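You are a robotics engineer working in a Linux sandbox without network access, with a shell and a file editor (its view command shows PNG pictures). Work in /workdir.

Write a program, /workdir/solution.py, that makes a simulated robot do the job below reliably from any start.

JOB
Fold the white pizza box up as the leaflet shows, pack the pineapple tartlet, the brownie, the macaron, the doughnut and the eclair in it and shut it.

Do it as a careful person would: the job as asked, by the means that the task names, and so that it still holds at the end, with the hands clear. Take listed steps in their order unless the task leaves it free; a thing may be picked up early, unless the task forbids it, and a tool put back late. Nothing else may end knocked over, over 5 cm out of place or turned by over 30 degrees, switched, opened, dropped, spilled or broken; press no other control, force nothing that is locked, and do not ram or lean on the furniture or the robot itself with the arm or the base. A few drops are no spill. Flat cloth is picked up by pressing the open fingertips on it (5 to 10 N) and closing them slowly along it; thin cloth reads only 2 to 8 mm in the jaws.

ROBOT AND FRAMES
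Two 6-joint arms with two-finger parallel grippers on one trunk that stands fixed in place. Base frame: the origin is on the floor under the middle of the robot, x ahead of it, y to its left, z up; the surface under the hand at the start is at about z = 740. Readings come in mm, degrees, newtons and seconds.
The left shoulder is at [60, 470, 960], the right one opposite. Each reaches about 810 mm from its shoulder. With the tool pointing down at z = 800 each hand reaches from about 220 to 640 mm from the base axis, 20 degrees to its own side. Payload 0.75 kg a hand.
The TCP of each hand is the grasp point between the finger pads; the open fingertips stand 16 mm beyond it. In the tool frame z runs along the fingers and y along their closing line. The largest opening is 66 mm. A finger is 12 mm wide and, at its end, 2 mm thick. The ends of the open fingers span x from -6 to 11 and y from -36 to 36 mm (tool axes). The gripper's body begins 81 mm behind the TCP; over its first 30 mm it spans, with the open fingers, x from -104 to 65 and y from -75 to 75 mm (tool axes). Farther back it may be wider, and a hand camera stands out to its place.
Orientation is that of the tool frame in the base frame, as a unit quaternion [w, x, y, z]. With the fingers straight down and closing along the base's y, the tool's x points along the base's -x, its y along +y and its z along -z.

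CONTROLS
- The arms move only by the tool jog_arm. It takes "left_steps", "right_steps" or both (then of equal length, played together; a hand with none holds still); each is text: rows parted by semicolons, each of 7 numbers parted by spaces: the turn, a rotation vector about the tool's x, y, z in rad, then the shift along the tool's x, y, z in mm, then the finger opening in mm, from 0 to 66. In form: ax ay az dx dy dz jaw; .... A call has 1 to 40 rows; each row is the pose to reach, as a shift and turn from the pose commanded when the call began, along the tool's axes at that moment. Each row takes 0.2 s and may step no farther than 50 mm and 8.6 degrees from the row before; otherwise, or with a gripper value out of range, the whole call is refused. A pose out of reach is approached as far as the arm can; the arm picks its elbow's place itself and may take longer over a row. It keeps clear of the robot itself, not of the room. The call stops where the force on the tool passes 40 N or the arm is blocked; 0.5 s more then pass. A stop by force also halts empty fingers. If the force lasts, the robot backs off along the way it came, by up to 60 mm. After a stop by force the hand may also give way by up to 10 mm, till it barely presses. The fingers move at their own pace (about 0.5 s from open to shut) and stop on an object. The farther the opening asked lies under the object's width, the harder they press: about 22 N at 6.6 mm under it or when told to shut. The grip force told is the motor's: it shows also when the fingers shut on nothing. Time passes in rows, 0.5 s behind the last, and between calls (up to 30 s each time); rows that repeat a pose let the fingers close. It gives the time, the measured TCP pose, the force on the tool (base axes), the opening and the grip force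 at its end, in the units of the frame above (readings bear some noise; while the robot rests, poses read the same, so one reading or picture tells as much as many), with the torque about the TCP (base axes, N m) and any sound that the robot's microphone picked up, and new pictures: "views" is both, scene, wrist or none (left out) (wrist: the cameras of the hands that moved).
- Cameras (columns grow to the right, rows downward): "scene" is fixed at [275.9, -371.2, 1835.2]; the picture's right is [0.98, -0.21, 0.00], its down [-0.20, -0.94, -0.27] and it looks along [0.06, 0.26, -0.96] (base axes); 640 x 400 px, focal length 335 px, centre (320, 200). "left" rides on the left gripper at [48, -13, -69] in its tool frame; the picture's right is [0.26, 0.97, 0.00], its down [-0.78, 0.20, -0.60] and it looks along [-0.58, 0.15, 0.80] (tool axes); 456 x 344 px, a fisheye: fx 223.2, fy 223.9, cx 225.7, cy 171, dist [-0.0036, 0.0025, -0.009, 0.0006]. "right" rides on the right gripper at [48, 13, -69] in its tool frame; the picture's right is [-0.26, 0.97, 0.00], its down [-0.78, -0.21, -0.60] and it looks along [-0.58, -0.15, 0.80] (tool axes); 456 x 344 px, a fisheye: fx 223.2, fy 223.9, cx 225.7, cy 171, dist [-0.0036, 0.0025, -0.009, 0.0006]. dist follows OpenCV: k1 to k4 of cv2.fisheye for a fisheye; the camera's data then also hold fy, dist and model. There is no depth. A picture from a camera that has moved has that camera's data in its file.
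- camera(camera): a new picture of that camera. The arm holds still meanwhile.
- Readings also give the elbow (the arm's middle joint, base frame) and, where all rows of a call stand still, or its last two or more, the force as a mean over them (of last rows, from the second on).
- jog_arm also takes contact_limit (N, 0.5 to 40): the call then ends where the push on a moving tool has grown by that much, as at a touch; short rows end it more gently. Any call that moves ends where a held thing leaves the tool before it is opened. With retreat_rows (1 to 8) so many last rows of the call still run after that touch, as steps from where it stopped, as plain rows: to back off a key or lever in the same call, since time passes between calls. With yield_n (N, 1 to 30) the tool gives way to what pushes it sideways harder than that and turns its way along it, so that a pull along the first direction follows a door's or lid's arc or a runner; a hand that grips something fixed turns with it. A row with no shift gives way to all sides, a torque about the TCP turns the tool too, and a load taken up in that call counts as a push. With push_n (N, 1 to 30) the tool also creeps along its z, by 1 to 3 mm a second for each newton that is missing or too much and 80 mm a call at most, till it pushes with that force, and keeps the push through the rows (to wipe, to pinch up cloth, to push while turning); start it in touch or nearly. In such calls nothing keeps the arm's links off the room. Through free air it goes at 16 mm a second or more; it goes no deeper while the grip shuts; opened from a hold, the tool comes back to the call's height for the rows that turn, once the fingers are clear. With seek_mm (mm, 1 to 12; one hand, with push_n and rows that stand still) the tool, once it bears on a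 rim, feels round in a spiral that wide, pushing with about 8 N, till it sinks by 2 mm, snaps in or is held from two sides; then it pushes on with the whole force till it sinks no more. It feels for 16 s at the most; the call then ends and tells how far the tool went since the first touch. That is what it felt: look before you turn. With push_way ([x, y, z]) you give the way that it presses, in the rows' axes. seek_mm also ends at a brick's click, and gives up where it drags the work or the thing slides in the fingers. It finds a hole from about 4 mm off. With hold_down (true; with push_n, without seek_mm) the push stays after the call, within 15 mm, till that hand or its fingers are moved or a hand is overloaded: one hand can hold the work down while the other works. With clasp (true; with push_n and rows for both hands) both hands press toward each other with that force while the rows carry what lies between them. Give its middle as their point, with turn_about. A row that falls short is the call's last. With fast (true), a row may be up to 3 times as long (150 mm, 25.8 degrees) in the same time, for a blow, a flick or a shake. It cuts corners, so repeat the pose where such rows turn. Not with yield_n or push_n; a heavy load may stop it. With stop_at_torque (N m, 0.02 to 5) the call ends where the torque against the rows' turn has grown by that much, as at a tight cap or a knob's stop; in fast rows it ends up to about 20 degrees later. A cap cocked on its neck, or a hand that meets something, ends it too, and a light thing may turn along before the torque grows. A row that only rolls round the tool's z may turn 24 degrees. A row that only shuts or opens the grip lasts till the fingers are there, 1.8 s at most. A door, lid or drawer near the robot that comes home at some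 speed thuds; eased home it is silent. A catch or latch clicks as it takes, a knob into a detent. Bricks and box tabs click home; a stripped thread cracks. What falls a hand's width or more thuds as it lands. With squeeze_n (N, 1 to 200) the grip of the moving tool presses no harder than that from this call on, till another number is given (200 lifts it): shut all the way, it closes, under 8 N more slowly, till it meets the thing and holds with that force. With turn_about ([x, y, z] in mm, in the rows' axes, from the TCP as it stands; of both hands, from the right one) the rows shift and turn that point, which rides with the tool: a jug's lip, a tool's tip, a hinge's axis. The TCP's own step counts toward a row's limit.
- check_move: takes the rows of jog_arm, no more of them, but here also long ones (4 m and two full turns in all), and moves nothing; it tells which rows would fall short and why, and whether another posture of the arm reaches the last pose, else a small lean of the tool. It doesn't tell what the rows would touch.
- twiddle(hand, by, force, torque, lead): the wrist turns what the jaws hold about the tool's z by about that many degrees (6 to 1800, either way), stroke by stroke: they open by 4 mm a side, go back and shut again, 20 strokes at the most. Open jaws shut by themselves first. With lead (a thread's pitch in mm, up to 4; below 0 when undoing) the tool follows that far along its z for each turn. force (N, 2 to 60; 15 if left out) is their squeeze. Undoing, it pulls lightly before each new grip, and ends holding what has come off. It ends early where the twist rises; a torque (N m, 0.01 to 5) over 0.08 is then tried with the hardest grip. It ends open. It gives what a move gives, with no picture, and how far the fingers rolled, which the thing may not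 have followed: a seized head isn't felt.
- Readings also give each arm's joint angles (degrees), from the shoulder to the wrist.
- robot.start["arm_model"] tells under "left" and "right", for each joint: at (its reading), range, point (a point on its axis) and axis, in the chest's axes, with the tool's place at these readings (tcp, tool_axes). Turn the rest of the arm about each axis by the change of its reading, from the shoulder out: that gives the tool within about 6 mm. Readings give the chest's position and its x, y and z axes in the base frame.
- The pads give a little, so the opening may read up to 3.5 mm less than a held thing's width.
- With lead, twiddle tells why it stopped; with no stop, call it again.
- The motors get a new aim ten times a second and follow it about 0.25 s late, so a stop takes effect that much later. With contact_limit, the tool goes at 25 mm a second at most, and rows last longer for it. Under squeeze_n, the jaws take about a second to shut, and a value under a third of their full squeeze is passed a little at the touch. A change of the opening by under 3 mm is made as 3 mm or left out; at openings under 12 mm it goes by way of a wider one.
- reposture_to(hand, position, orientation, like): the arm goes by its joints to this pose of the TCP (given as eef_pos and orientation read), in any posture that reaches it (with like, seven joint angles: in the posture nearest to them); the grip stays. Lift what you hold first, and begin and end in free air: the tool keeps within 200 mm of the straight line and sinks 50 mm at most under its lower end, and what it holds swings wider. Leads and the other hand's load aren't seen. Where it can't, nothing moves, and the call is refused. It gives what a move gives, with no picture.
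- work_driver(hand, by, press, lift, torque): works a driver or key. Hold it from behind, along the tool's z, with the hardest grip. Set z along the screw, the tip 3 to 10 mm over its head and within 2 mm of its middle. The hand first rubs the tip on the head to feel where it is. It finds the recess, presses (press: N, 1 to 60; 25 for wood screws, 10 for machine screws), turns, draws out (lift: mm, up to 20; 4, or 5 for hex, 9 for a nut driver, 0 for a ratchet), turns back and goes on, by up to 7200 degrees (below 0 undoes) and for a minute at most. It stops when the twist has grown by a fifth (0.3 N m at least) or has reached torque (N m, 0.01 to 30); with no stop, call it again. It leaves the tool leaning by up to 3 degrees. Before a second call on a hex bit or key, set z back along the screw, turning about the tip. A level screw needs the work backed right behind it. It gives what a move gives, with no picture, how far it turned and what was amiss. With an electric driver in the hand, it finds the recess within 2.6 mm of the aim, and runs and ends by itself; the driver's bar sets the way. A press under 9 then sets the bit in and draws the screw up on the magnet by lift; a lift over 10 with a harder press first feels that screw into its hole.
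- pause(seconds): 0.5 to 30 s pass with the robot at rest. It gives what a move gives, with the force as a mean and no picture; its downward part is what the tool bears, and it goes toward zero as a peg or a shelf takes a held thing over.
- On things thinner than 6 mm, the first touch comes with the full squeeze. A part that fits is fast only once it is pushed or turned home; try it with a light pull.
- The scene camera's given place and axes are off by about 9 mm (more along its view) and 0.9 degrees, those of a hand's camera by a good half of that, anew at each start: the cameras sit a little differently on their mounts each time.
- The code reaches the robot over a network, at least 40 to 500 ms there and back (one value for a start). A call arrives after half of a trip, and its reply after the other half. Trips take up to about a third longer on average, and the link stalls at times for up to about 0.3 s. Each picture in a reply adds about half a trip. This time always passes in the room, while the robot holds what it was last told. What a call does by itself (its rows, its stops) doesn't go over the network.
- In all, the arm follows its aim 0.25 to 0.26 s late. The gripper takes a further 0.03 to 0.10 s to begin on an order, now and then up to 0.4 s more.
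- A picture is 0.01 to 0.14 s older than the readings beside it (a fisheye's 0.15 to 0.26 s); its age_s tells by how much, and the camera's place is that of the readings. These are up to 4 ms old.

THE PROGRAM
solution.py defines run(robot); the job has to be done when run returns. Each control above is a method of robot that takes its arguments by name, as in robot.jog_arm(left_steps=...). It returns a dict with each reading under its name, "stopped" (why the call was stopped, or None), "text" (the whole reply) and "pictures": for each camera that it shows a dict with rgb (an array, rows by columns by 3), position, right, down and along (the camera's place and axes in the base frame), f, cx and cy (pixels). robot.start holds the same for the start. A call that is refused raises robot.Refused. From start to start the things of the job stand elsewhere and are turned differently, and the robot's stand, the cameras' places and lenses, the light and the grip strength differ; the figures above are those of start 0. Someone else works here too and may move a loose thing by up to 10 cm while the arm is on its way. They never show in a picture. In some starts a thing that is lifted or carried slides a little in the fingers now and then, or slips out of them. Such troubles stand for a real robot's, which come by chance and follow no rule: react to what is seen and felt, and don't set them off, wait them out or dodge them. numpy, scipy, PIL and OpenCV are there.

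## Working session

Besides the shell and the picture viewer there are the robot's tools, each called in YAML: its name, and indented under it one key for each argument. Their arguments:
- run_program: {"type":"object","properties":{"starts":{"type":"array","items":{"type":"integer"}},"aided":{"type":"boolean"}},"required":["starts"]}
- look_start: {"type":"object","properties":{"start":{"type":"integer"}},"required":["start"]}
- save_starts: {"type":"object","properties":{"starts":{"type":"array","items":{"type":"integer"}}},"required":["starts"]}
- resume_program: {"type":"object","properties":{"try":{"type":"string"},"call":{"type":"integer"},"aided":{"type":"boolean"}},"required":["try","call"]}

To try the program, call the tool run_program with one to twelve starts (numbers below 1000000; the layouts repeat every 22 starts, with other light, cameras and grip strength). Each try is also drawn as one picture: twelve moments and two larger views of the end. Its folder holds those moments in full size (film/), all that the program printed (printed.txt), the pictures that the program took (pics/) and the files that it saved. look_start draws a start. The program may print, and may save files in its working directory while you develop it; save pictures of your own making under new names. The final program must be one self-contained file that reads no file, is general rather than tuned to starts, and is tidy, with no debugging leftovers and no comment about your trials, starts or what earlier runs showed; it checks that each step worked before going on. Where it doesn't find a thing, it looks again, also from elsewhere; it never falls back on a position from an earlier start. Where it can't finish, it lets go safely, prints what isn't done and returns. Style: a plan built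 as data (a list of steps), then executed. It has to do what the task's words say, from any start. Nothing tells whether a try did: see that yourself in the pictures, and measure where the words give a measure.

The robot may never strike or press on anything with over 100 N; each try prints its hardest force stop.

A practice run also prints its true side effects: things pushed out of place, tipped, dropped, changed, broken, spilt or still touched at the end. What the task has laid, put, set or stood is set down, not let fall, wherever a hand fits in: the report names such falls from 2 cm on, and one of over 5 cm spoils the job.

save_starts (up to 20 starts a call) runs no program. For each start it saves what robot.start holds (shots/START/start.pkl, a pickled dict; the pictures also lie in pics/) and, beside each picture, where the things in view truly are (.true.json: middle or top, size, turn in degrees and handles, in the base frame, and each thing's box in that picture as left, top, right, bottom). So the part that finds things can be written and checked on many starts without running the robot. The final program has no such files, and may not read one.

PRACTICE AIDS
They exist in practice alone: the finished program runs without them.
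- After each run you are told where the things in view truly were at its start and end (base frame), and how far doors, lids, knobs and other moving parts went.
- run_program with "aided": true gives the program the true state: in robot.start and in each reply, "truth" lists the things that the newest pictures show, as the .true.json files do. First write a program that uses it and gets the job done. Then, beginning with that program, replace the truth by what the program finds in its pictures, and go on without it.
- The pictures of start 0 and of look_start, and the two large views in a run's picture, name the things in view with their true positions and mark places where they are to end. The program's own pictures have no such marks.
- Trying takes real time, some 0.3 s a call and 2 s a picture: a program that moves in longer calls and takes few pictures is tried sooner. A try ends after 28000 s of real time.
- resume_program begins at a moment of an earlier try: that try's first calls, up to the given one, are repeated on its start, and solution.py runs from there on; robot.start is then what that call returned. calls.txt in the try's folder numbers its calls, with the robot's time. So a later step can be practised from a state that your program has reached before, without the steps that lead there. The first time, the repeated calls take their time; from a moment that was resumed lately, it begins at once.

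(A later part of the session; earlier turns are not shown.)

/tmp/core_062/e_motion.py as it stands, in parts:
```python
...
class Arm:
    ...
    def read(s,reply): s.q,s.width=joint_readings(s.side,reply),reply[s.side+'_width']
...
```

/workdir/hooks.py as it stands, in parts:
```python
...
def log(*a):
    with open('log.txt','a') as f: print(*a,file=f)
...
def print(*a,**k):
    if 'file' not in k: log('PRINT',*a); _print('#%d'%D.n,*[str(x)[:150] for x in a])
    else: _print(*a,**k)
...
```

```bash
cd /workdir && cat core/g_packing.py core/b_box.py hooks.py sk.sh lg.py
```

```text
'## Finding the pastries'
class Pastry(namedtuple('Pastry','name length width height rounding symmetry spot level least layers')):
    """A pastry: its size, the turn that repeats its outline (0 if round), and its spot in the box.

    layers paint it from the rim inward: depth, redness, yellowness and lightness. level is the height at which
    these colours show, and least the likeness from which it counts as seen.
    """
TARTLET=Pastry('pineapple tartlet',49,49,25,24.5,0,(-40,-57),20,.52,((0,.22,.5,-.55),(4,.18,.72,-.3),(19,.5,.65,-.7)))
BROWNIE=Pastry('brownie',40,40,22,3,90,(-40,4),12,.68,((0,.26,.1,-1),(8,.27,.22,-.85)))
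MACARON=Pastry('macaron',42,42,24,21,0,(-40,60),14,.58,((0,.44,-.17,0),))
DOUGHNUT=Pastry('doughnut',56,56,21,28,0,(40,-49),14,.45,((0,.01,.03,.28),(18,.04,.07,-.1),(22,.15,.22,-1.25)))
ECLAIR=Pastry('eclair',80,28,22,14,180,(42,40),12,.58,((0,.3,.38,-.6),(4,.34,.16,-1)))
PASTRIES=(TARTLET,BROWNIE,MACARON,DOUGHNUT,ECLAIR)
Stand=namedtuple('Stand','foot turn')
FOOT,GRAIN=TABLE+3.5,2.
def softened(colours): return cv2.GaussianBlur(np.float32(colours),(0,0),1.)*np.float32([3,1.6,1])
def plan_view(picture):
    """Points at the pastries' middle height, and how much redder, yellower and lighter than its ground each looks.

    Also tells at which of them a pastry would be seen whole and from above.
    """
    (x,y,z),plane=picture.eye,FOOT+12; steep=.8*(z-plane); reach=steep+55
    y,x=np.mgrid[max(y-reach,-200):min(y+reach,620):GRAIN,max(x-reach,185):min(x+reach,680):GRAIN]
    points=np.stack([x,y,np.full(x.shape,plane)],-1); pixels=picture.project(points)
    colours=np.log(sample(cv2.GaussianBlur(np.float32(picture.rgb),(0,0),.8),pixels)+6)@np.float32([[1,0,.33],[-1,1,.33],[0,-1,.33]])
    seen=((pixels>1)&(pixels<np.array(picture.rgb.shape[1::-1])-2)).all(-1); lit=seen&(sample(picture.clear,pixels)>1)
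    inland=ndimage.binary_erosion(seen,iterations=18,border_value=1)
    colours-=np.median(colours[lit] if lit.any() else colours,0); black=~lit&(cv2.blur(colours[...,0],(3,3))<.1)
    fingers=ndimage.binary_propagation(ndimage.binary_erosion(black,iterations=5),mask=black)
    seen&=~ndimage.binary_dilation(fingers,iterations=2)
    ground=(cv2.medianBlur(np.uint8(np.clip(colours*lit[...,None]*[250,250,100]+128,0,255)),61)-128.)/[250,250,100]
    whole=inland&(cv2.blur(np.float32(seen),(23,23))>.85)&(length((points-picture.eye)[...,:2])<steep)&(x>235)
    return points,softened(np.clip(colours-ground,-1.35,[1,1.2,.35])*seen[...,None]),whole
def portrait(pastry,turn):
    """What plan_view should give for a pastry, and which cells count."""
    y,x=np.mgrid[-52:53:GRAIN,-52:53:GRAIN]
    corner=np.abs(np.dstack([x,y])@rz(turn)[:2,:2])-np.array([pastry.length,pastry.width])/2+pastry.rounding
    inset=pastry.rounding-length(np.maximum(corner,0))-np.minimum(corner.max(2),0); look=np.zeros((*x.shape,3))
    for depth,*colour in pastry.layers: look+=np.clip((inset-depth)/2+1,0,1)[...,None]*(colour-look)
    return softened(look),np.float32(np.clip(inset/4+(1.3 if pastry is DOUGHNUT else 2.6),0,1))
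def sightings(picture,plan,pastry):
    """The likenesses (1 is perfect, 0 bare ground) and stands at which the plan view looks like the pastry."""
    (points,colours,whole),turns,scores=plan,np.arange(0,pastry.symmetry or 1,7.5),[]
    for turn in turns:
        look,counts=portrait(pastry,turn)
        overlap=sum(cv2.filter2D(colours[...,k],-1,look[...,k]*counts) for k in range(3))
        scores.append((2*overlap-cv2.filter2D(np.square(colours).sum(2),-1,counts))/(np.square(look).sum(2)*counts).sum())
    scores=np.array(scores); best=scores.max(0)
    for row,column in np.argwhere(whole&(best>.2)&(best==ndimage.maximum_filter(best,15))):
        near=np.s_[max(0,row-4):row+5,max(0,column-4):column+5]; weights=np.maximum(scores[:,near[0],near[1]]-best[row,column]+.05,0)
        point=picture.ground(picture.project(np.average(points[near],(0,1),weights.sum(0))),FOOT+pastry.level)
        turn=turns[scores[:,row,column].argmax()]; turn+=np.average(wrapped(turns-turn,pastry.symmetry or 1),weights=weights.sum((1,2)))
        yield best[row,column],Stand(point-pastry.level*UP,turn)
class Stock:
    """Where the pastries stand. Those in the box are kept in its frame, so that they move with it."""
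    def __init__(s,rig): s.rig,s.loose,s.packed,s.searches=rig,{},{},0
    @property
    def stands(s):
        return {**s.loose,**{pastry:Stand(s.rig.at(*foot),turn+s.rig.world.pose[2]) for pastry,(foot,turn) in s.packed.items()}}
    def forget(s,pastry): s.loose.pop(pastry,None); s.packed.pop(pastry,None)
    def note(s,pastry,stand):
        s.forget(pastry); foot=s.rig.local(stand.foot)
        if np.abs(foot[:2]).max()<106-pastry.width/2: s.packed[pastry]=Stand(foot,stand.turn-s.rig.world.pose[2])
        else: s.loose[pastry]=stand
    def glance(s):
        """Notes the pastries that the left camera sees, and tells which these are. Expected ones need less likeness."""
        picture=s.rig.world.view(s.rig.shot('left')); plan,known,options,seen=plan_view(picture),s.stands,[],{}
        for pastry in PASTRIES:
            for likeness,stand in sightings(picture,plan,pastry):
                expected=pastry in known and length(stand.foot-known[pastry].foot)<16
                if likeness+.2*expected>pastry.least and (expected or pastry not in s.packed): options.append((likeness+.1*expected,pastry,stand))
        for _,pastry,stand in sorted(options,key=lambda option:-option[0]):
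            if pastry not in seen and all(length(stand.foot-other)>32 for other in seen.values()):
                seen[pastry]=stand.foot; s.note(pastry,stand)
        return seen
    def confirm(s,pastry,within):
        """Tells whether the pastry is seen where it was; forgets where it was if it is not seen at all."""
        before,now=s.stands[pastry].foot,s.glance().get(pastry)
        if now is None: s.forget(pastry)
        return now is not None and length(now-before)<within
TRAY_VIEWS=[Way((410,y,1000),aimed(-90,0),WIDEST,rest=2) for y in (390,290,190)]
OTHER_VIEWS=[Way((x,y,940),aimed(0,0),WIDEST,rest=2) for x,y in ((340,230),(440,200),(540,230),(540,400),(440,430),(340,400))]
def box_view(rig): return rig.way((0,20,240),aimed(-90,0),WIDEST,rest=2)
def find_pastries(rig,*pastries):
    """Looks from one place after the other until it knows where the pastries stand. Each search begins elsewhere."""
    def missing(): return [pastry.name for pastry in pastries if pastry not in rig.stock.stands]
    first=rig.stock.searches%len(TRAY_VIEWS); rig.stock.searches+=bool(missing())
    for view in (*TRAY_VIEWS[first:],*TRAY_VIEWS[:first],box_view(rig),*OTHER_VIEWS):
        if missing(): rig.release(rig.left); rig.left.travel(view); rig.stock.glance()
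    if missing(): raise Trouble('not to be seen: '+', '.join(missing()))
'## Packing'
CARRY_TILT,GRIP_HEIGHT,OVER_PASTRIES,OVER_RIM=12.,8.,37.,63.
LEAFLET=np.vstack([block((590,900),(-100,500),(TABLE,)),block((780,900),(-100,500),(TABLE+265,))])
PLATFORM=block((-100,170),(-610,610),(790,833))
FURNITURE=[Placed(Solid(corners,15.),np.eye(3),np.zeros(3)) for corners in (LEAFLET,PLATFORM)]
def pastry_solid(pastry,stand):
    ring=[(1,1),(1,-1),(-1,1),(-1,-1)] if pastry.symmetry else [(cos(a),sin(a)) for a in range(0,360,30)]
    corners=[(a*pastry.length/2,b*pastry.width/2,z) for a,b in ring for z in (0,pastry.height)]
    return Placed(Solid(np.array(corners)),rz(stand.turn),stand.foot)
def obstacles(rig,pastry):
    """The other pastries and the panels of the box."""
    others=[pastry_solid(*pair) for pair in rig.stock.stands.items() if pair[0] is not pastry]
    return others+box_solids(rig.world.pose,rig.world.angles)[1:]
def grasp(rig,pastry):
    """The waypoint for taking a pastry that keeps the hand farthest from everything else."""
    arm,stand,around,options=rig.left,rig.stock.stands[pastry],obstacles(rig,pastry),[]
    for heading in stand.turn+np.arange(0,360,pastry.symmetry or 15):
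        way=arm.eased(Way(stand.foot+UP*GRIP_HEIGHT,aimed(heading,CARRY_TILT),min(WIDEST,pastry.width+18))); q=arm.joints(way)
        if q is not None and arm.joints(arm.eased(way.up(70))) is not None:
            room=gap(finger_solids(way),around,12)+arm.clearance(way,FURNITURE,24)
            strain=abs(wrapped(heading-rig.world.pose[2]+90))/30+max(0,abs(q[5])-140)/3+max(0,q[4]-110)/2
            options.append((room-strain,way))
    if not options: rig.stock.forget(pastry); raise Trouble(f'the {pastry.name} is out of reach')
    return max(options,key=lambda option:option[0])[1]
def pick_up(rig,pastry):
    """Makes sure of the pastry's place from above and from close by, and grips it gently. Tells if it holds it."""
    arm=rig.left; arm.travel(grasp(rig,pastry).up(70,rest=2))
    if not rig.stock.confirm(pastry,25): return False
    take=grasp(rig,pastry); arm.go(take.up(28,rest=2)); miss=(arm.here.at-arm.way.at)*[1,1,0]
    if rig.stock.confirm(pastry,10):
        arm.go(take.plus(-.7*miss,speed=40,rest=1)); arm.go(arm.way.but(jaw=pastry.width,pinch=True,rest=6),squeeze_n=4)
        if pastry.width-15<arm.width<pastry.width+6: return True
        arm.go(arm.way.but(jaw=WIDEST,pinch=False,rest=2),squeeze_n=200)
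    arm.go(arm.way.up(50))
    return False
def free_spot(rig,pastry):
    """The pastry's spot in the box or, if something lies there, the nearest one with room for it and the fingers."""
    def room(spot):
        way=rig.way((*spot,CARD+GRIP_HEIGHT),aimed(-90,CARRY_TILT),pastry.width+9)
        return gap([pastry_solid(pastry,Stand(rig.at(*spot,CARD),rig.world.pose[2]+90)),*finger_solids(way)],around,5)
    around=obstacles(rig,pastry); spots=[pastry.spot]+[(u,v) for u in range(-60,61,12) for v in range(-72,73,12)]
    spots.sort(key=lambda spot:length(np.subtract(spot,pastry.spot)))
    return next((spot for spot in spots if room(spot)>=5),None) or max(spots,key=room)
def put_in(rig,pastry):
    """Carries the pastry low, lifts it over the front wall, sets it down and looks whether it lies there."""
    def holding(v,z,**more): return rig.way((u,v,z+height),aimed(-90,CARRY_TILT),pastry.width,pinch=True,**{'speed':150,**more})
    arm,stock,reach=rig.left,rig.stock,pastry.length/2+8
    height=arm.here.at[2]-FOOT; stock.forget(pastry); u,v=free_spot(rig,pastry)
    if rig.local(arm.way.at)[1]>HALF_DEPTH+reach+30:
        arm.go(arm.way.up(OVER_PASTRIES-3,speed=80),holding(HALF_DEPTH+reach+25,OVER_PASTRIES),slips=0)
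        rig.world.loosen(2,.6); rig.world.find([rig.shot('right')]); rising=holding(HALF_DEPTH+reach,OVER_RIM)
    else: rising=arm.way.up(OVER_RIM,speed=80)
    arm.go(rising,holding(max(v,98-reach),OVER_RIM),holding(v,OVER_PASTRIES-3),holding(v,CARD-1.5,speed=50,rest=1),slips=0)
    clear=arm.way.but(jaw=min(WIDEST,pastry.width+9),pinch=False,rest=2)
    arm.go(clear,clear.up(35,speed=100),clear.up(70,jaw=WIDEST,speed=120,rest=2),squeeze_n=200)
    stock.note(pastry,Stand(rig.at(u,v,CARD),rig.world.pose[2]+90)); stock.confirm(pastry,16)
def pack(rig,pastry):
    """Takes a pastry from wherever it stands into the box."""
    bring_to(rig,PACKING_PLACE); rig.park(rig.right); rig.release(rig.left)
    for _ in range(5):
        find_pastries(rig,pastry)
        if pastry in rig.stock.packed: return
        if pick_up(rig,pastry): return put_in(rig,pastry)
    raise Trouble(f'the {pastry.name} is not to be gripped')
def look_over(rig):
    """Makes sure that all the pastries lie in the box, looking closely at any that does not show from high up."""
    rig.left.travel(box_view(rig)); rig.look(*HANDS); seen=rig.stock.glance()
    for pastry in PASTRIES:
        if pastry not in seen:
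            rig.left.travel(Way(rig.stock.stands[pastry].foot+UP*85,rig.axes@aimed(-90,CARRY_TILT),WIDEST,rest=2)); rig.stock.confirm(pastry,16)
'## The box'
TABLE,CARD=740.,2.8
HALF_WIDTH,HALF_DEPTH,RIM=101.6,106.6,53.8
INNER_CREASE,INNER_END,LID_END,LID_HALF_WIDTH=164.4,213.1,-361.3,97.
Panel=namedtuple('Panel','parent pivot axis outline cut')
def blank():
    """The panels of the flat blank. An outline starts with the crease; cut numbers its free edges."""
    panels={}
    def add(name,parent,out,outline,cut):
        outline=np.c_[outline,np.zeros(len(outline))]
        panels[name]=Panel(parent,(outline[0]+outline[1])/2,np.cross([*out,0.],UP),outline,cut)
    def strip(name,parent,first,last,cut=()):
        outline=[(-first[0],first[1]),first,last,(-last[0],last[1])]
        add(name,parent,(0,np.sign(last[1])),outline,cut)
    strip('base',None,(HALF_WIDTH,-HALF_DEPTH),(HALF_WIDTH,HALF_DEPTH))
    strip('front','base',(HALF_WIDTH,HALF_DEPTH),(HALF_WIDTH,157.6),(1,3))
    strip('top','front',(98.5,157.6),(98.5,INNER_CREASE))
    strip('inner','top',(98.5,INNER_CREASE),(96.4,INNER_END),(1,2,3))
    strip('back','base',(HALF_WIDTH,-HALF_DEPTH),(HALF_WIDTH,-157.7),(1,3))
    strip('lid','back',(LID_HALF_WIDTH,-157.7),(LID_HALF_WIDTH,LID_END))
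    strip('lip','lid',(93,LID_END),(81,-405),(1,2,3))
    wall=np.array([(HALF_WIDTH,-103.3),(HALF_WIDTH,103.3),(152.8,103.3),(152.8,-103.3)])
    front_ear=np.array([(103.5,103.3),(150.9,103.3),(150.9,143),(141.6,162.9),(103.5,162.9)])
    back_ear=np.array([(103.5,-103.3),(151.2,-103.3),(151.2,-141.5),(142,-161.2),(103.5,-161.2)])
    wing=np.array([(97,-355.5),(97,-162),(113,-171),(129,-188.5),(140.8,-212),(140.8,-338.5)])
    for end,sign in (('N',-1),('F',1)):
        add('side'+end,'base',(sign,0),wall*[sign,1],(2,))
        add('frontEar'+end,'side'+end,(0,1),front_ear*[sign,1],(1,2,3,4))
        add('backEar'+end,'side'+end,(0,-1),back_ear*[sign,1],(1,2,3,4))
        add('wing'+end,'lid',(sign,0),wing*[sign,1],(1,2,3,4,5))
    return panels
PANELS=blank()
NAMES=list(PANELS)
HINGES=NAMES[1:]
def borders(outline):
    """The edges of a convex outline as start, end and outward direction."""
    ends=np.roll(outline,-1,0); out=unit(np.cross(ends-outline,UP))
    return outline,ends,out*np.sign(((outline-outline.mean(0))*out).sum(1))[:,None]
BORDERS={name:borders(panel.outline) for name,panel in PANELS.items()}
def outside(name,points):
    """How far points, in the blank's coordinates, lie outside a panel's outline."""
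    starts,_,out=BORDERS[name]
    return (points@out.T-(starts*out).sum(1)).max(-1)
def frames(pose,angles):
    """Rotation and shift of each panel, from the flat blank's coordinates to the base frame."""
    placed={'base':(rz(pose[2]),np.array([pose[0],pose[1],TABLE+CARD/2]))}
    for name in HINGES:
        panel=PANELS[name]; R,shift=placed[panel.parent]; fold=rotmat(panel.axis*np.radians(angles[name]))
        placed[name]=(R@fold,shift+R@(panel.pivot-fold@panel.pivot))
    return placed
def outlines(pose,angles): return [PANELS[name].outline@R.T+shift for name,(R,shift) in frames(pose,angles).items()]
def sprung(angle):
    """Where a crease comes to rest after it was bent this far."""
    return max(0.,.6*angle-8.5)
'## Solid shapes'
def block(xs,ys,zs): return np.array([(x,y,z) for x in xs for y in ys for z in zs],float)
class Solid:
    """A convex body: its faces, and points along its edges."""
    def __init__(s,corners,step=6.):
        hull=ConvexHull(corners); s.faces=np.unique(hull.equations.round(5),axis=0)
        on_face=np.abs(corners@s.faces[:,:3].T+s.faces[:,3])<.02
        edges=[corners[[i,j]] for i in hull.vertices for j in hull.vertices if i<j and (on_face[i]&on_face[j]).sum()>1]
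        s.points=np.vstack([np.linspace(a,b,2+int(length(a-b)/step)) for a,b in edges])
        s.middle=corners.mean(0); s.size=length(corners-s.middle).max()
Placed=namedtuple('Placed','solid R shift')
def gap(these,those,most):
    """The least distance between two lists of placed solids, up to most."""
    for a in these:
        for b in those:
            apart=length(a.R@a.solid.middle+a.shift-b.R@b.solid.middle-b.shift)
            if apart<a.solid.size+b.solid.size+most:
                for one,other in ((a,b),(b,a)):
                    points=(one.solid.points@one.R.T+one.shift-other.shift)@other.R
                    most=min(most,(points@other.solid.faces[:,:3].T+other.solid.faces[:,3]).max(1).min())
    return most
FINGER=np.vstack([block((-1.8,7.8),(0,2.4),(15.6,)),block((-22,20),(5.5,27),(-42,)),block((-22,20),(8,38),(-81,))])
FINGERS={1:Solid(FINGER,3.),-1:Solid(FINGER*[1,-1,1],3.)}
PALM=[Solid(block((-28,28),(-75,75),(-112,-81))),Solid(block((-34,34),(-34,34),(-225,-112)),12.),Solid(block((-112,-30),(-23,23),(-140,-96))),Solid(block((28,65),(-28,28),(-100,-60)))]
def finger_solids(way,which=(1,-1)): return [Placed(FINGERS[k],way.R,way.tcp+way.R[:,1]*k*way.jaw/2) for k in which]
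def palm_solids(way): return [Placed(solid,way.R,way.tcp) for solid in PALM]
SLABS={name:Solid(np.vstack([panel.outline+UP*CARD/2,panel.outline-UP*CARD/2]),4.) for name,panel in PANELS.items()}
def box_solids(pose,angles): return [Placed(SLABS[name],*frame) for name,frame in frames(pose,angles).items()]
import pickle,traceback,time as _time,os
np.set_printoptions(precision=1,suppress=True,linewidth=200)
TN={'right side':'sideN','left side':'sideF','right front ear':'frontEarN','left front ear':'frontEarF','right back ear':'backEarN','left back ear':'backEarF','front wall':'front','wall top':'top','inner wall':'inner','back wall':'back','right lid wing':'wingN','left lid wing':'wingF','lid flap':'lip'}
class D: n=0; truth={}; things={}; shown={}; rig=None; skip=[]; done=[]; raw={}; gauge=np.array([4.,-2,0]); t=0; note=''
def true_state(o):
    T=o.get('truth') or []; out={}; D.fresh=[]
    if isinstance(T,dict): T=T['things']
    for t in T:
        n=t['name'].replace('white pizza box','').strip()
        if n=='': out['pose']=np.array([*t['centre'][:2],t['yaw']%360-180]); out['tilt']=t.get('tilt')
        elif 'now' in t: out[TN.get(n,n)]=t['now']
        else: D.things[n]=t; D.fresh.append(n)
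    return out
def ints(v): return ','.join('%d'%round(x) for x in v)
def log(*a):
    with open('log.txt','a') as f: print(*a,file=f)
class Counted:
    def __init__(s,robot): s.robot=robot
    def __getattr__(s,k):
        v=getattr(s.robot,k)
        if k in ('start','Refused'): return v
        def call(**kw):
            o=v(**kw); D.n+=1; D.truth=true_state(o); D.t=o.get('t',D.t); D.kw=kw
            if k=='camera': D.raw[kw['camera']]=dict(o['pictures'][kw['camera']])
            return o
        return call
def where():
    f=[x for x in traceback.extract_stack() if x.filename.endswith('solution.py') and x.lineno<CORE_LINES and x.name not in ('move','go','travel','take','run','attempt','<genexpr>')]
    return '%s:%d'%(f[-1].name,f[-1].lineno) if f else ''
def changes():
    T=D.truth; out=[]
    if 'pose' in T and (np.abs(T['pose']-D.shown.get('pose',0)).max()>.5 or T['tilt']): out.append('P'+ints(T['pose'])+(' TILT%s'%T['tilt'] if T['tilt'] else '')); D.shown['pose']=T['pose']
    for k in HINGES:
        if k in T and abs(T[k]-D.shown.get(k,0))>1.5: out.append('%s=%.0f'%(k,T[k])); D.shown[k]=T[k]
    return out
_take=Rig.take
def take(s,o):
    _take(s,o); out=['#%d t%.0f'%(D.n,D.t),where()]
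    for k,a in s.arms.items():
        if k+'_steps' in D.kw:
            h,g=a.here,a.way; out.append(f"|{k[0]} {ints(s.local(h.at))} off {ints(s.axes.T@(h.at-g.at))} w{a.width:.0f}/{g.jaw:.0f} F {ints(o[k+'_ft_force'])}")
    log(*out,*changes(),*[l[:170] for l in o['text'].split('\n') if 'heard' in l or 'out of reach' in l],*(['STOP',o['stopped'][:110]] if o['stopped'] else []))
Rig.take=take
def correct(W):
    T=D.truth
    if 'pose' in T:
        p=T['pose']+D.gauge
        if length((p-W.pose)[:2])>9 or abs(p[2]-W.pose[2])>3: log('   CORRECT pose',W.pose,p); W.expect_pose(p,3,1)
    for k,v in T.items():
        if k in HINGES and abs(v-W.angles[k])>9: log('   CORRECT',k,round(W.angles[k]),v); W.expect(3.,**{k:v})
_find=World.find
def find(W,shots):
    otherwise=W.otherwise
    pickle.dump(dict(x=W.x,P=W.P,mounts=W.mounts,shots=[(s.camera,D.raw[s.camera],s.q) for s in shots],truth=D.truth,known=dict(D.shown),otherwise=otherwise,where=where()),open(f'see{D.n}.pkl','wb'))
    t0=_time.process_time(); f=_find(W,shots); T=D.truth; sp=np.sqrt(np.diag(W.P))[W.BOX[3:]]
    bad=[f'{k}={v:.0f}~{s:.0f}({T[k]:.0f})' for (k,v),s in zip(W.angles.items(),sp) if k in T and abs(v-T[k])>3]
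    log('  see',D.n,'+'.join(s.camera[0] for s in shots),f and '%d %.2f m%.0f'%(len(f.marks['kind']),f.share,f.merit),W.pose,'err',W.pose-T['pose'] if 'pose' in T else '?',*bad,'%.1fs'%(_time.process_time()-t0))
    if f and 'pose' in T and 'find_box' in where(): D.gauge=(W.pose-T['pose'])*[1,1,0]
    if 'fix' in MODE and 'find_box' not in where(): correct(W); return f or True
    return f
World.find=find
_glance=Stock.glance; _sightings=sightings
def sightings(picture,plan,pastry):
    out=list(_sightings(picture,plan,pastry)); D.sight[pastry]=out; D.pic=picture; return out
def glance(s):
    D.sight={}; known=s.stands; t0=_time.process_time(); seen=_glance(s); out=[]
    pickle.dump(dict(raw=D.raw['left'],eye=D.pic.eye,R=D.pic.R,things={k:D.things[k] for k in D.fresh},gauge=D.gauge,known={p.name:tuple(v) for p,v in known.items()},where=where()),open(f'gl{D.n}.pkl','wb'))
    for p in PASTRIES:
        t=D.things.get(p.name); T=None if t is None else np.array(t['centre'][:2])+D.gauge[:2]
        if p in seen:
            l,st=[x for x in D.sight[p] if x[1].foot is seen[p]][0]
            out.append(f'{p.name[:3]} {l:.2f} '+(ints(seen[p][:2]) if T is None else 'e'+ints(seen[p][:2]-T)+(f" {wrapped(st.turn-t['yaw']-90,p.symmetry):.0f}d" if p.symmetry else '')+(f" tilt{t['tilt']}" if t.get('tilt') else ''))+(' in' if p in s.packed else ''))
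        elif D.sight[p] and max(x[0] for x in D.sight[p])>p.least-.2: out.append(f'({p.name[:3]} {max(x[0] for x in D.sight[p]):.2f})')
    log('  glance',D.n,where(),' | '.join(out))
    return seen
Stock.glance=glance
_attempt=attempt
ARM=('command','trend','slack','holding')
def state(rig):
    holds={id(v):k for k,v in globals().items() if isinstance(v,Hold)}
    arms={k:dict(command=a.command,trend=a.trend,slack=a.slack,unsure=a.unsure,holding=holds.get(id(a.holding)),row=(vars(a.row.way),a.row.goal,a.row.aim),q=a.q,width=a.width) for k,a in rig.arms.items()}
    return dict(x=rig.world.x,P=rig.world.P,mounts=rig.world.mounts,arms=arms,packing=rig.place is PACKING_PLACE,clicks=rig.clicks,stands={p.name:tuple(v) for p,v in rig.stock.stands.items()},done=list(D.done),gauge=D.gauge,things=D.things,shown=D.shown)
def attempt(rig,step):
    if step.what in D.skip: D.skip.remove(step.what); D.done.append(step.what); return True
    if STOP and STOP in step.what: raise SystemExit
    D.done=[w for w in D.done if w!=step.what]
    pickle.dump(state(rig),open(f'st{D.n}.pkl','wb')); log('== STEP',step.what,'at call',D.n); ok=_attempt(rig,step)
    if ok: D.done.append(step.what)
    else: log('== FAILED',step.what); D.fails=getattr(D,'fails',0)+1
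    if D.fails>=MOST_FAILS if not ok else False: raise SystemExit
    return ok
_print=print
def print(*a,**k):
    if 'file' not in k: log('PRINT',*a); _print('#%d'%D.n,*[str(x)[:150] for x in a])
    else: _print(*a,**k)
def restored(robot,path):
    d=pickle.load(open(path,'rb')); start=robot.start; real=World.__init__
    def init(s,_): real(s,pickle.load(open('/workdir/shots/0/start.pkl','rb'))); s.x,s.P,s.mounts=d['x'],d['P'],d['mounts']
    World.__init__=init; _init=Rig.__init__
    class Started(Counted): start=property(lambda s:{**start,**{k+n:v for k,a in d['arms'].items() for n,v in (('_joint angles',list(np.insert(a['q'],2,0))),('_eef_pos',list(forward(k,a['q'])[0])),('_width',a['width']))}})
    def rig_init(s,r):
        _init(s,r); s.place=PACKING_PLACE if d['packing'] else FOLDING_PLACE; s.clicks=d['clicks']; [s.stock.note(p,Stand(*d['stands'][p.name])) for p in PASTRIES if p.name in d['stands']]
        for k,v in d['arms'].items():
            a=s.arms[k]; a.command,a.trend,a.slack=v['command'],v['trend'],v['slack']; a.unsure=v.get('unsure',False); a.holding=globals().get(v['holding']); a.row=Row(Way(**v['row'][0]),*v['row'][1:])
    Rig.__init__=rig_init; D.skip=list(d['done']); D.gauge=d['gauge']; D.things=d['things']; D.shown=d['shown']
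    return Started(robot)
_run=run
def run(robot):
    true_state(robot.start)
    if RESUME: D.n=int(RESUME[1]); robot=restored(robot,f'/workdir/runs/{RESUME[0]}/st{RESUME[1]}.pkl')
    else: robot=Counted(robot)
    try: _run(robot)
    except SystemExit: pass
    _print('end t%.0f'%D.t,'cpu%.0f'%_time.process_time(),len(D.done),'steps')
START=int(os.getcwd().split('start')[-1]) if 'start' in os.getcwd() else -1
INJECT={}
exec(open('/workdir/inject.py').read())
#!/bin/bash
# sk.sh RUN START PATTERN : compact log lines
grep -E "$3" runs/$(printf %03d $1)_start$2/log.txt | grep -v PRINT | sed -E 's/ t[0-9]+ [a-z_]+:[0-9]*([0-9]{2})/ \1/; s/STOP stopped in (row [0-9]+ \(\w+).*([0-9]{2} N|left the tool).*/STOP \1 \2/' | cut -c1-${4:-140}
import sys,re,glob
run,st,a,b=sys.argv[1:5]; on=False
for l in open(f'/workdir/runs/{int(run):03d}_start{st}/log.txt'):
    m=re.match(r'#(\d+)|  see (\d+)',l)
    if m: on=int(a)<=int(m[1] or m[2])<=int(b)
    if on and not l.startswith('PRINT'): print(re.sub(r'STOP stopped in (row \d+ \(\w+).*?(\d+ N|left the tool).*',r'STOP \1 \2',l.rstrip())[:200])
```

```bash
cd /workdir && awk '/== STEP shut/{on=1} on' runs/066_start8/log.txt | grep -v PRINT | sed -E 's/STOP stopped in (row [0-9]+ \(\w+).*([0-9]{2} N|left the tool).*/STOP \1 \2/' | cut -c1-190 | head -120
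```

```text
== STEP shut the lid at call 319
#320 t803 hold:1084 |l 0,102,124 off 0,-1,0 w66/66 F 12,-8,-3
  see 322 l+r 183 0.76 m125 [416.1  12.8  -0.2] err [ 5.1  2.8 -0.2] front=93~1(90) inner=90~2(97) 0.0s
#323 t809 hold:1087 |l 0,102,53 off 0,-1,-1 w0/0 F 8,-7,19 top=85 inner=94
#324 t815 push_lid:1535 |r 0,-337,88 off 0,-1,1 w0/0 F 4,-2,4
#325 t820 push_lid:1538 |r -1,-40,145 off -1,-1,1 w0/0 F -9,-9,4 P411,11,0 lid=35
#326 t822 release:1064 |l 1,103,55 off 1,0,1 w0/0 F -1,0,-7
#327 t824 swing_lid_over:1585 |l 0,171,150 off 0,1,0 w45/45 F 0,0,-7 P411,12,0 back=90
#328 t826 swing_lid_over:1586 |r 7,-32,121 off 7,6,32 w0/0 F 1,-2,22 P416,26,0 lid=40
#329 t829 shut_lid:1599 |l 15,60,165 off 15,11,37 w42/45 F 7,7,20 P424,21,-2 lip=114 wingF=83
#330 t833 shut_lid:1601 |r -1,-112,38 off -1,0,0 w0/0 F -9,-8,5 P417,6,-1
#331 t836 shut_lid:1604 |l -1,60,92 off -1,-2,4 w26/27 F 9,-6,-4 P416,25,-1 back=63 lid=20
#332 t840 shut_lid:1607 |l 0,69,55 off 0,1,2 w45/46 F -6,4,11 P416,25,0
#333 t844 shut_lid:1608 |l 1,128,165 off 1,0,1 w46/46 F 10,-10,-2 P416,26,0 wingF=81
#334 t845 shut_lid:1609 |r 0,-150,39 off 0,1,1 w0/0 F 10,6,-8 back=50
#335 t849 park:1076 |l -21,213,136 off 0,-1,1 w65/66 F 9,-7,-2
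#336 t854 park:1076 |r -1,-282,134 off -1,-1,-1 w66/66 F 2,2,-7 lip=73
  see 339 l+r+s 222 0.73 m139 [421.9  24.9  -0.2] err [ 5.9 -1.1 -0.2] front=93~1(90) inner=90~2(93) lip=66~4(73) wingF=87~0(81) 1.4s
== FAILED shut the lid
== STEP shut the lid at call 339
#340 t858 park:1076 |r -7,-294,173 off -1,-1,-2 w66/66 F -1,0,-8 back=40
#341 t862 slide_formed:1166 |l 0,104,86 off 0,0,-1 w65/66 F -6,7,2 sideF=90
  see 343 l+r 44 0.74 m20 [421.5  24.7   0.2] err [ 5.5 -1.3  0.2] front=93~1(90) inner=90~2(93) lip=76~1(73) wingF=87~0(81) 0.1s
#344 t865 slide_formed:1169 |l -1,102,18 off -1,-1,1 w32/32 F -1,0,5
#345 t868 slide_formed:1170 |l -1,104,16 off -1,1,-1 w8/10 F 0,0,5 P416,23,0 top=87 lid=18
#346 t869 slide_formed:1173 |l 0,102,17 off 0,-1,0 w8/10 F -8,11,2 P411,9,0
#347 t872 slide_formed:1174 |l -1,101,89 off -1,-2,2 w66/66 F 0,-1,-7
  see 349 l+r 50 0.55 m13 [413.8  13.1  -0.2] err [ 2.8  4.1 -0.2] front=93~1(90) inner=90~2(93) wingF=87~0(81) 0.3s
#350 t875 park:1076 |r 2,-282,212 off 0,-1,-3 w66/66 F -1,-1,-9
#351 t877 hold:1084 |l -1,103,126 off -1,0,2 w66/66 F 12,-8,-2
  see 353 l+r 86 0.65 m42 [416.9  10.5  -0.5] err [ 5.9  1.5 -0.5] inner=89~2(93) wingF=87~0(81) 0.2s
#354 t882 hold:1087 |l 0,105,53 off 0,2,-1 w0/0 F -3,2,18
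#355 t888 push_lid:1535 |r -1,-250,181 off -1,-1,-1 w0/0 F -9,-4,2
#356 t892 push_lid:1538 |r -1,-39,145 off -1,-1,1 w0/0 F -11,-9,3 back=90 lid=36
#357 t894 release:1064 |l 2,102,56 off 2,-1,3 w0/0 F 3,-3,-6
#358 t896 swing_lid_over:1585 |l -1,170,150 off -1,0,0 w45/45 F 0,-1,-6 P412,9,0
#359 t898 swing_lid_over:1586 |r 6,-30,121 off 6,9,32 w0/0 F -1,-3,23 P416,25,0 lid=41 backEarN=92 wingF=78
#360 t901 shut_lid:1599 |l 15,60,166 off 15,10,39 w42/45 F 5,7,21 P425,19,-2 lip=116 backEarN=90
#361 t904 shut_lid:1601 |r 0,-112,39 off 0,-1,1 w0/0 F -9,-7,6 P418,6,-2
#362 t908 shut_lid:1604 |l -3,63,72 off -3,-2,-1 w29/30 F -10,9,2 P417,24,-1 back=63 lid=20
#363 t911 shut_lid:1607 |l -1,70,54 off -1,2,0 w46/46 F -6,6,9 P417,25,-1
#364 t914 shut_lid:1608 |l 0,127,164 off 0,-1,0 w46/46 F 11,-9,-2 P417,26,-1
#365 t916 shut_lid:1609 |r 2,-150,38 off 2,2,0 w0/0 F 9,5,-9 back=49
#366 t920 park:1076 |l -25,215,136 off -1,-1,1 w65/66 F 11,-7,-2
#367 t924 park:1076 |r 0,-279,135 off 0,-1,0 w66/66 F -1,-1,-8 back=41 lip=73
  see 370 l+r+s 210 0.72 m127 [421.9  24.6  -0.5] err [ 4.9 -1.4  0.5] inner=89~2(93) lip=66~4(73) wingF=87~0(77) 1.3s
== FAILED shut the lid
== STEP shut the lid at call 370
#371 t928 park:1076 |r -7,-295,174 off -3,-2,-1 w66/66 F 0,0,-8
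#372 t932 slide_formed:1166 |l 1,103,87 off 1,0,0 w65/66 F -7,5,2
  see 374 l+r 41 0.77 m20 [422.1  24.3  -0.1] err [ 5.1 -1.7  0.9] inner=89~2(93) wingF=87~0(77) 0.1s
#375 t935 slide_formed:1169 |l -2,103,18 off -2,-1,1 w32/32 F 2,-1,5
#376 t938 slide_formed:1170 |l -3,103,16 off -3,0,-1 w8/10 F 3,-2,9 P417,22,-1 lid=19
#377 t940 slide_formed:1173 |l -1,105,17 off -1,2,0 w8/10 F -8,10,3 P412,11,0
#378 t942 slide_formed:1174 |l -1,103,89 off -1,-1,2 w66/66 F 0,1,-8
  see 380 l+r 46 0.61 m16 [416.8   9.1   0.7] err [ 4.8 -1.9  0.7] inner=89~2(94) wingF=87~0(77) 0.3s
#381 t945 park:1076 |r -6,-279,234 off -1,-2,-1 w66/66 F -1,0,-8
#382 t948 hold:1084 |l -1,103,126 off -1,0,2 w66/66 F 12,-9,-2
  see 384 l+r 76 0.67 m40 [416.5  11.7   0.2] err [4.5 0.7 0.2] inner=89~2(94) wingF=87~0(77) 0.2s
#385 t952 hold:1087 |l 0,103,53 off 0,0,-1 w0/0 F -1,0,19 inner=91
#386 t958 push_lid:1535 |r -1,-243,181 off -1,0,-2 w0/0 F -11,-4,0
#387 t962 push_lid:1538 |r -1,-39,144 off -1,-1,0 w0/0 F -10,-10,2 back=89 lid=37
#388 t964 release:1064 |l 0,102,56 off 0,-1,3 w0/0 F 3,-2,-6
#389 t966 swing_lid_over:1585 |l 0,171,151 off 0,1,1 w45/45 F 0,0,-6
#390 t968 swing_lid_over:1586 |r 5,-30,125 off 5,9,36 w0/0 F -2,-4,26 P416,22,0 lid=41
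#391 t971 shut_lid:1599 |l 10,59,164 off 10,10,36 w42/45 F 6,6,19 P423,18,-1 lip=114
#392 t975 shut_lid:1601 |r -1,-113,37 off -1,-2,-1 w0/0 F -8,-8,6 P418,4,-1 lip=112
#393 t979 shut_lid:1604 |l -2,64,73 off -2,-1,1 w29/30 F -10,8,2 P417,24,0 back=63 lid=20
#394 t982 shut_lid:1607 |l 0,70,55 off 0,2,1 w45/46 F -3,4,10
#395 t985 shut_lid:1608 |l 1,128,166 off 1,0,2 w46/46 F 10,-10,-2
#396 t986 shut_lid:1609 |r 2,-150,39 off 2,2,1 w0/0 F 10,6,-8 back=50
#397 t990 park:1076 |l -21,215,137 off 0,0,2 w65/66 F 12,-7,-2
#398 t994 park:1076 |r -3,-280,135 off 0,0,0 w66/66 F 1,0,-6 back=41 lip=73
  see 401 l+r+s 211 0.72 m130 [422.4  22.8   0.2] err [ 5.4 -1.2  0.2] top=85~2(88) lip=67~4(73) wingF=87~0(77) 1.4s
== FAILED shut the lid
== STEP shut the lid at call 401
#402 t999 park:1076 |r -11,-291,175 off -2,0,0 w66/66 F 0,-1,-9
#403 t1003 slide_formed:1166 |l -2,104,87 off -2,1,0 w65/66 F -8,10,1
  see 405 l+r 44 0.69 m20 [421.7  22.9   0.4] err [ 4.7 -1.1  0.4] top=85~2(88) lip=77~1(73) wingF=87~0(77) 0.3s
#406 t1006 slide_formed:1169 |l -2,103,18 off -2,0,1 w32/32 F 2,-2,4
#407 t1009 slide_formed:1170 |l -2,103,16 off -2,0,-1 w8/10 F -2,3,6 P417,20,0 lid=19
#408 t1010 slide_formed:1173 |l 1,103,17 off 1,0,0 w8/10 F -7,11,4 P414,9,0
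#409 t1013 slide_formed:1174 |l -1,102,87 off -1,-1,0 w66/66 F -1,0,-7
  see 411 l+r 54 0.61 m15 [416.7  12.7   0. ] err [2.7 3.7 0. ] wingF=87~0(77) 0.4s
#412 t1016 park:1076 |r -3,-280,216 off -1,1,1 w66/66 F -1,0,-7
#413 t1018 hold:1084 |l 0,101,125 off 0,-2,1 w66/66 F 10,-9,-3
  see 415 l+r 78 0.63 m36 [418.5  11.4   0.3] err [4.5 2.4 0.3] wingF=87~0(77) 0.4s
#416 t1023 hold:1087 |l 0,104,53 off 0,1,-1 w0/0 F 0,1,20 front=90
#417 t1029 push_lid:1535 |r -1,-244,183 off -1,-2,-2 w0/0 F -11,-4,1
#418 t1033 push_lid:1538 |r -1,-39,142 off -1,-1,-1 w0/0 F -10,-9,2 back=90 lid=37
#419 t1035 release:1064 |l 2,103,56 off 2,0,2 w0/0 F 4,-2,-6
#420 t1037 swing_lid_over:1585 |l -2,170,151 off -2,0,1 w45/45 F 0,0,-6
#421 t1039 swing_lid_over:1586 |r 6,-30,127 off 6,9,38 w0/0 F -1,-4,27 P418,20,0 lid=41 wingF=76
#422 t1042 shut_lid:1599 |l 12,56,163 off 12,7,35 w43/44 F 6,3,18 P425,16,-1 lip=116
#423 t1046 shut_lid:1601 |r 0,-112,38 off 0,-1,0 w0/0 F -10,-7,6 P422,8,0
#424 t1049 shut_lid:1604 |l -1,64,73 off -1,-1,0 w29/30 F -10,8,2 P421,25,0 back=62 lid=21
#425 t1052 shut_lid:1607 |l -1,71,54 off -1,3,0 w46/46 F 8,-6,12 P420,27,1
#426 t1056 shut_lid:1608 |l 0,128,165 off 0,0,1 w46/46 F 10,-9,-1
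#427 t1057 shut_lid:1609 |r 1,-151,39 off 1,1,1 w0/0 F 10,6,-9 back=48
#428 t1061 park:1076 |l -23,214,136 off 0,-1,1 w66/66 F 11,-7,-2
#429 t1065 park:1076 |r -6,-278,133 off -1,1,-2 w66/66 F -2,-2,-8 back=41 lip=73
  see 432 l+r+s 219 0.73 m141 [426.2  25.8   1. ] err [ 6.2 -1.2 -0. ] top=85~2(88) lip=68~4(73) wingF=87~0(76) 2.1s
== FAILED shut the lid
#433 t1071 let_go:1101 |l -29,206,191 off 0,0,-1 w66/66 F 0,-1,-6
#434 t1073 let_go:1101 |r -17,-296,186 off -1,0,-4 w66/66 F -2,0,-7
#435 t1074 park:1076 |l -30,201,135 off -2,0,0 w66/66 F 1,-1,5
#436 t1076 park:1076 |r -16,-294,174 off 0,0,-1 w66/66 F 2,0,6
  see 439 l+r+s 224 0.73 m140 [425.8  26.2   0.9] err [ 5.8 -0.8 -0.1] top=85~2(88) lip=70~2(73) wingF=86~0(76) 0.1s
```

```bash
cd /workdir && ./sk.sh 66 8 "wingF|wingN|sideF|sideN|backEarF|STEP" 200 | head -80
```

```text
== STEP find the box at call 0
== STEP fold up the far side wall at call 14
#43 62 |r 93,-60,29 off -1,0,1 w66/66 F -20,-12,2 P402,-89,-5 sideF=2
#47 58 |r 91,-61,4 off -2,-1,0 w56/58 F 15,7,7 P401,-89,-5 sideF=38
#48 62 |r 93,-60,30 off 0,0,2 w66/66 F -18,-11,2 sideF=14
#52 58 |r 91,-61,4 off -1,-1,0 w50/57 F 14,7,18 P400,-89,-5 sideF=70
#53 62 |r 95,-60,41 off 1,0,0 w66/66 F -19,-11,2 P399,-89,-6 sideF=33
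#55 92 |r 81,-62,37 off 7,-2,9 w46/45 F 15,4,-2 P395,-89,-8 sideF=114
#56 09 |r 75,-62,27 off -7,-2,-8 w45/45 F -5,-6,6 sideF=130
#57 09 |r 71,-63,21 off -3,-3,-8 w46/45 F 15,6,13 sideF=143 frontEarF=-18 backEarF=-18
#58 09 |r 69,-62,18 off 0,-2,-4 w46/45 F 14,3,19 P394,-89,-8 sideF=149 frontEarF=-35 backEarF=-35
#59 09 |r 67,-63,14 off -1,-3,-6 w46/45 F 10,4,18 sideF=159 frontEarF=-71 backEarF=-71
#60 16 |r 94,-60,78 off -2,0,-1 w66/66 F -2,-1,-8 P397,-89,-7 sideF=82 frontEarF=-35 backEarF=-34
  see 62 l+r 84 0.82 m66 [401.3 -84.7  -6.1] err [4.3 4.3 0.9] backEarF=-37~6(-34) 0.1s
== STEP fold up the near side wall at call 62
#82 58 |r -96,-62,4 off -4,-2,0 w52/59 F -13,-6,16 sideN=33
#83 62 |r -92,-59,30 off 2,1,2 w65/66 F 8,10,-6 sideN=11
#87 58 |r -98,-64,4 off -6,-4,0 w47/56 F -19,-6,14 P403,-90,-2 sideN=62
#88 62 |r -94,-57,41 off 0,3,1 w66/66 F 7,10,-6 sideN=28
#90 92 |r -76,-60,30 off -2,0,1 w46/45 F -11,-7,6 P405,-90,-2 sideN=132
#91 09 |r -75,-61,28 off 0,-1,-2 w45/45 F -1,4,9 sideN=135
#92 09 |r -75,-62,25 off -1,-2,-4 w46/45 F -4,3,13 sideN=138 frontEarN=-8 backEarN=-8
#93 09 |r -74,-63,23 off -1,-3,-5 w46/45 F -8,-2,14 sideN=143 frontEarN=-18 backEarN=-18
#94 09 |r -72,-62,21 off -1,-2,-4 w46/45 F -8,-2,18 sideN=146 frontEarN=-26 backEarN=-26
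#95 09 |r -72,-62,20 off -2,-2,-3 w46/45 F -9,-2,20 sideN=148 frontEarN=-30 backEarN=-30
#96 09 |r -70,-63,19 off -1,-3,-4 w45/45 F -6,0,18 sideN=152 frontEarN=-49 backEarN=-49
#97 09 |r -69,-63,15 off -1,-3,-5 w45/45 F -4,0,17 sideN=158 frontEarN=-70 backEarN=-70
#98 16 |r -95,-60,80 off 1,0,1 w66/66 F 0,-1,-8 sideN=82 frontEarN=-35 backEarN=-35
== STEP fold in the near back ear at call 100
== STEP fold in the far back ear at call 105
#108 96 |r 95,-65,24 off 2,-2,1 w16/14 F -12,-5,4 backEarF=172
#109 97 |r 62,-118,85 off 2,2,3 w50/50 F 8,5,-6 backEarF=92
== STEP fold in the near front ear at call 110
== STEP straighten the near side wall at call 121
#123 65 |l -99,51,86 off 2,1,1 w40/40 F 0,2,-7 sideN=92
== STEP fold in the far front ear at call 124
#128 97 |l 61,121,83 off 1,2,1 w50/50 F 10,-7,-5 sideF=80 frontEarF=89
== STEP straighten the far side wall at call 129
#131 65 |l 100,49,89 off 0,-1,5 w39/40 F 16,-13,-4 sideF=92
== STEP fold up the front wall at call 132
== STEP roll the inner wall over until its tabs click at call 143
== STEP fold the near wing of the lid at call 153
#173 58 |r -94,-239,4 off -6,-4,0 w30/50 F -10,-6,6 wingN=5
#178 58 |r -95,-237,4 off -7,-2,0 w39/46 F -24,-8,14 P410,10,0 wingN=56
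#179 62 |r -88,-233,34 off 1,2,1 w65/66 F 8,8,-6 wingN=25
#183 58 |r -92,-236,4 off -4,-1,0 w36/43 F -18,-5,14 wingN=81
#184 62 |r -90,-236,44 off -1,-1,3 w66/66 F 8,10,-5 P410,10,1 wingN=39
#186 92 |r -66,-235,7 off 0,0,1 w45/45 F -9,-7,14 wingN=172
#187 31 |r -103,-235,73 off 0,0,0 w45/45 F 1,-1,-7 wingN=94
== STEP fold the far wing of the lid at call 188
#193 58 |r 95,-297,4 off 7,-2,1 w0/47 F 0,1,3 P411,9,0 wingF=6
#198 58 |r 88,-297,4 off 0,-2,0 w43/50 F 13,3,18 P412,9,-1 wingF=57
#199 62 |r 90,-297,32 off 1,-2,0 w64/66 F -17,-7,2 P413,8,-2 wingF=26
#201 92 |r 71,-295,7 off 5,0,1 w46/45 F 8,2,11 P417,6,-5 wingF=163
#202 31 |r 104,-296,73 off 1,-1,0 w45/45 F -1,0,-7 wingF=86
  see 203 r 43 0.66 m20 [420.8   9.2  -4.4] err [3.8 3.2 0.6] wingF=95~4(86) 0.4s
== STEP fold the lip of the lid at call 203
== STEP lift the lid off the table at call 233
#243 11 |r -93,-289,25 off -1,1,-2 w2/3 F -2,0,8 wingN=100
#244 15 |r -95,-122,182 off -3,1,-1 w2/3 F -14,-22,-3 P411,9,0 lid=8 wingN=92
#245 16 |r -93,-265,93 off -1,2,1 w2/3 F 8,8,-2 P411,10,0 lid=3 wingN=96
#246 18 |r -88,-264,137 off -1,-1,0 w40/40 F -1,-2,-8 wingN=94
== STEP fold up the back wall with the lid at call 249
== STEP find the pastries at call 255
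== STEP pack the pineapple tartlet at call 258
== STEP pack the brownie at call 269
== STEP pack the macaron at call 280
== STEP pack the doughnut at call 291
== STEP pack the eclair at call 302
== STEP look over the packed box at call 313
== STEP shut the lid at call 319
#329 99 |l 15,60,165 off 15,11,37 w42/45 F 7,7,20 P424,21,-2 lip=114 wingF=83
#333 08 |l 1,128,165 off 1,0,1 w46/46 F 10,-10,-2 P416,26,0 wingF=81
  see 339 l+r+s 222 0.73 m139 [421.9  24.9  -0.2] err [ 5.9 -1.1 -0.2] front=93~1(90) inner=90~2(93) lip=66~4(73) wingF=87~0(81) 1.4s
== STEP shut the lid at call 339
#341 66 |l 0,104,86 off 0,0,-1 w65/66 F -6,7,2 sideF=90
  see 343 l+r 44 0.74 m20 [421.5  24.7   0.2] err [ 5.5 -1.3  0.2] front=93~1(90) inner=90~2(93) lip=76~1(73) wingF=87~0(81) 0.1s
  see 349 l+r 50 0.55 m13 [413.8  13.1  -0.2] err [ 2.8  4.1 -0.2] front=93~1(90) inner=90~2(93) wingF=87~0(81) 0.3s
  see 353 l+r 86 0.65 m42 [416.9  10.5  -0.5] err [ 5.9  1.5 -0.5] inner=89~2(93) wingF=87~0(81) 0.2s
#359 86 |r 6,-30,121 off 6,9,32 w0/0 F -1,-3,23 P416,25,0 lid=41 backEarN=92 wingF=78
```

```bash
cd /workdir && for s in 0 1 6 8 9 15 16 17 18 19 20 21; do python - <<EOF
import re
L=open('runs/066_start$s/log.txt').read().split('== STEP shut')[0]
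d={}
for l in L.splitlines():
    if l.startswith('#'):
        for k,v in re.findall(r' (\w+)=(-?\d+)',l): d[k]=int(v)
print($s,*[f'{k}={d.get(k)}' for k in 'sideN sideF backEarN backEarF wingN wingF lip back lid top inner front'.split()])
EOF
done; for s in 0 1 6 9 15 16 17 18 19 20 21; do ./sk.sh 66 $s "swing_lid_over:1586"; done
```

```text
0 sideN=92 sideF=91 backEarN=92 backEarF=91 wingN=94 wingF=94 lip=72 back=26 lid=-1 top=80 inner=99 front=88
1 sideN=92 sideF=92 backEarN=90 backEarF=91 wingN=94 wingF=94 lip=72 back=26 lid=-1 top=80 inner=99 front=90
6 sideN=92 sideF=92 backEarN=89 backEarF=92 wingN=94 wingF=93 lip=73 back=26 lid=-1 top=80 inner=99 front=89
8 sideN=92 sideF=92 backEarN=90 backEarF=92 wingN=94 wingF=86 lip=73 back=26 lid=-1 top=82 inner=97 front=88
9 sideN=92 sideF=90 backEarN=91 backEarF=91 wingN=94 wingF=93 lip=72 back=26 lid=-1 top=79 inner=100 front=89
15 sideN=92 sideF=90 backEarN=89 backEarF=90 wingN=94 wingF=93 lip=71 back=26 lid=-1 top=83 inner=96 front=88
16 sideN=91 sideF=92 backEarN=90 backEarF=91 wingN=94 wingF=92 lip=71 back=26 lid=0 top=81 inner=98 front=89
17 sideN=92 sideF=90 backEarN=91 backEarF=91 wingN=94 wingF=94 lip=74 back=27 lid=0 top=85 inner=94 front=88
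18 sideN=92 sideF=90 backEarN=91 backEarF=90 wingN=94 wingF=92 lip=71 back=26 lid=0 top=82 inner=98 front=88
19 sideN=92 sideF=90 backEarN=90 backEarF=90 wingN=93 wingF=93 lip=71 back=26 lid=0 top=82 inner=97 front=88
20 sideN=92 sideF=92 backEarN=92 backEarF=90 wingN=94 wingF=94 lip=72 back=26 lid=-1 top=82 inner=98 front=90
21 sideN=92 sideF=90 backEarN=92 backEarF=90 wingN=94 wingF=93 lip=72 back=26 lid=0 top=81 inner=97 front=88
#374 86 |r -1,-39,92 off -1,-1,3 w0/0 F 2,2,6 lid=60
#305 86 |r 1,-38,94 off 1,1,5 w0/0 F 4,2,6 lid=59
#316 86 |r 1,-36,94 off 1,2,5 w0/0 F 3,3,5 lid=60
#350 86 |r 1,-37,92 off 1,2,2 w0/0 F 1,1,5 P421,13,-1 lid=59
#332 86 |r 0,-38,94 off 0,0,5 w0/0 F 2,2,6 P409,17,0 lid=59
#294 86 |r 1,-38,93 off 1,1,4 w0/0 F 1,2,6 lid=60
#319 86 |r 1,-39,91 off 1,0,2 w0/0 F 2,2,5 lid=61
#353 86 |r 1,-38,93 off 1,0,4 w0/0 F 2,2,5 lid=60
#360 86 |r 1,-38,94 off 1,1,4 w0/0 F 1,1,6 lid=60
#293 86 |r 1,-38,93 off 1,1,4 w0/0 F 2,2,5 P417,14,0 lid=59
#346 86 |r 1,-38,93 off 1,1,4 w0/0 F 3,3,6 P411,13,0 lid=60
```

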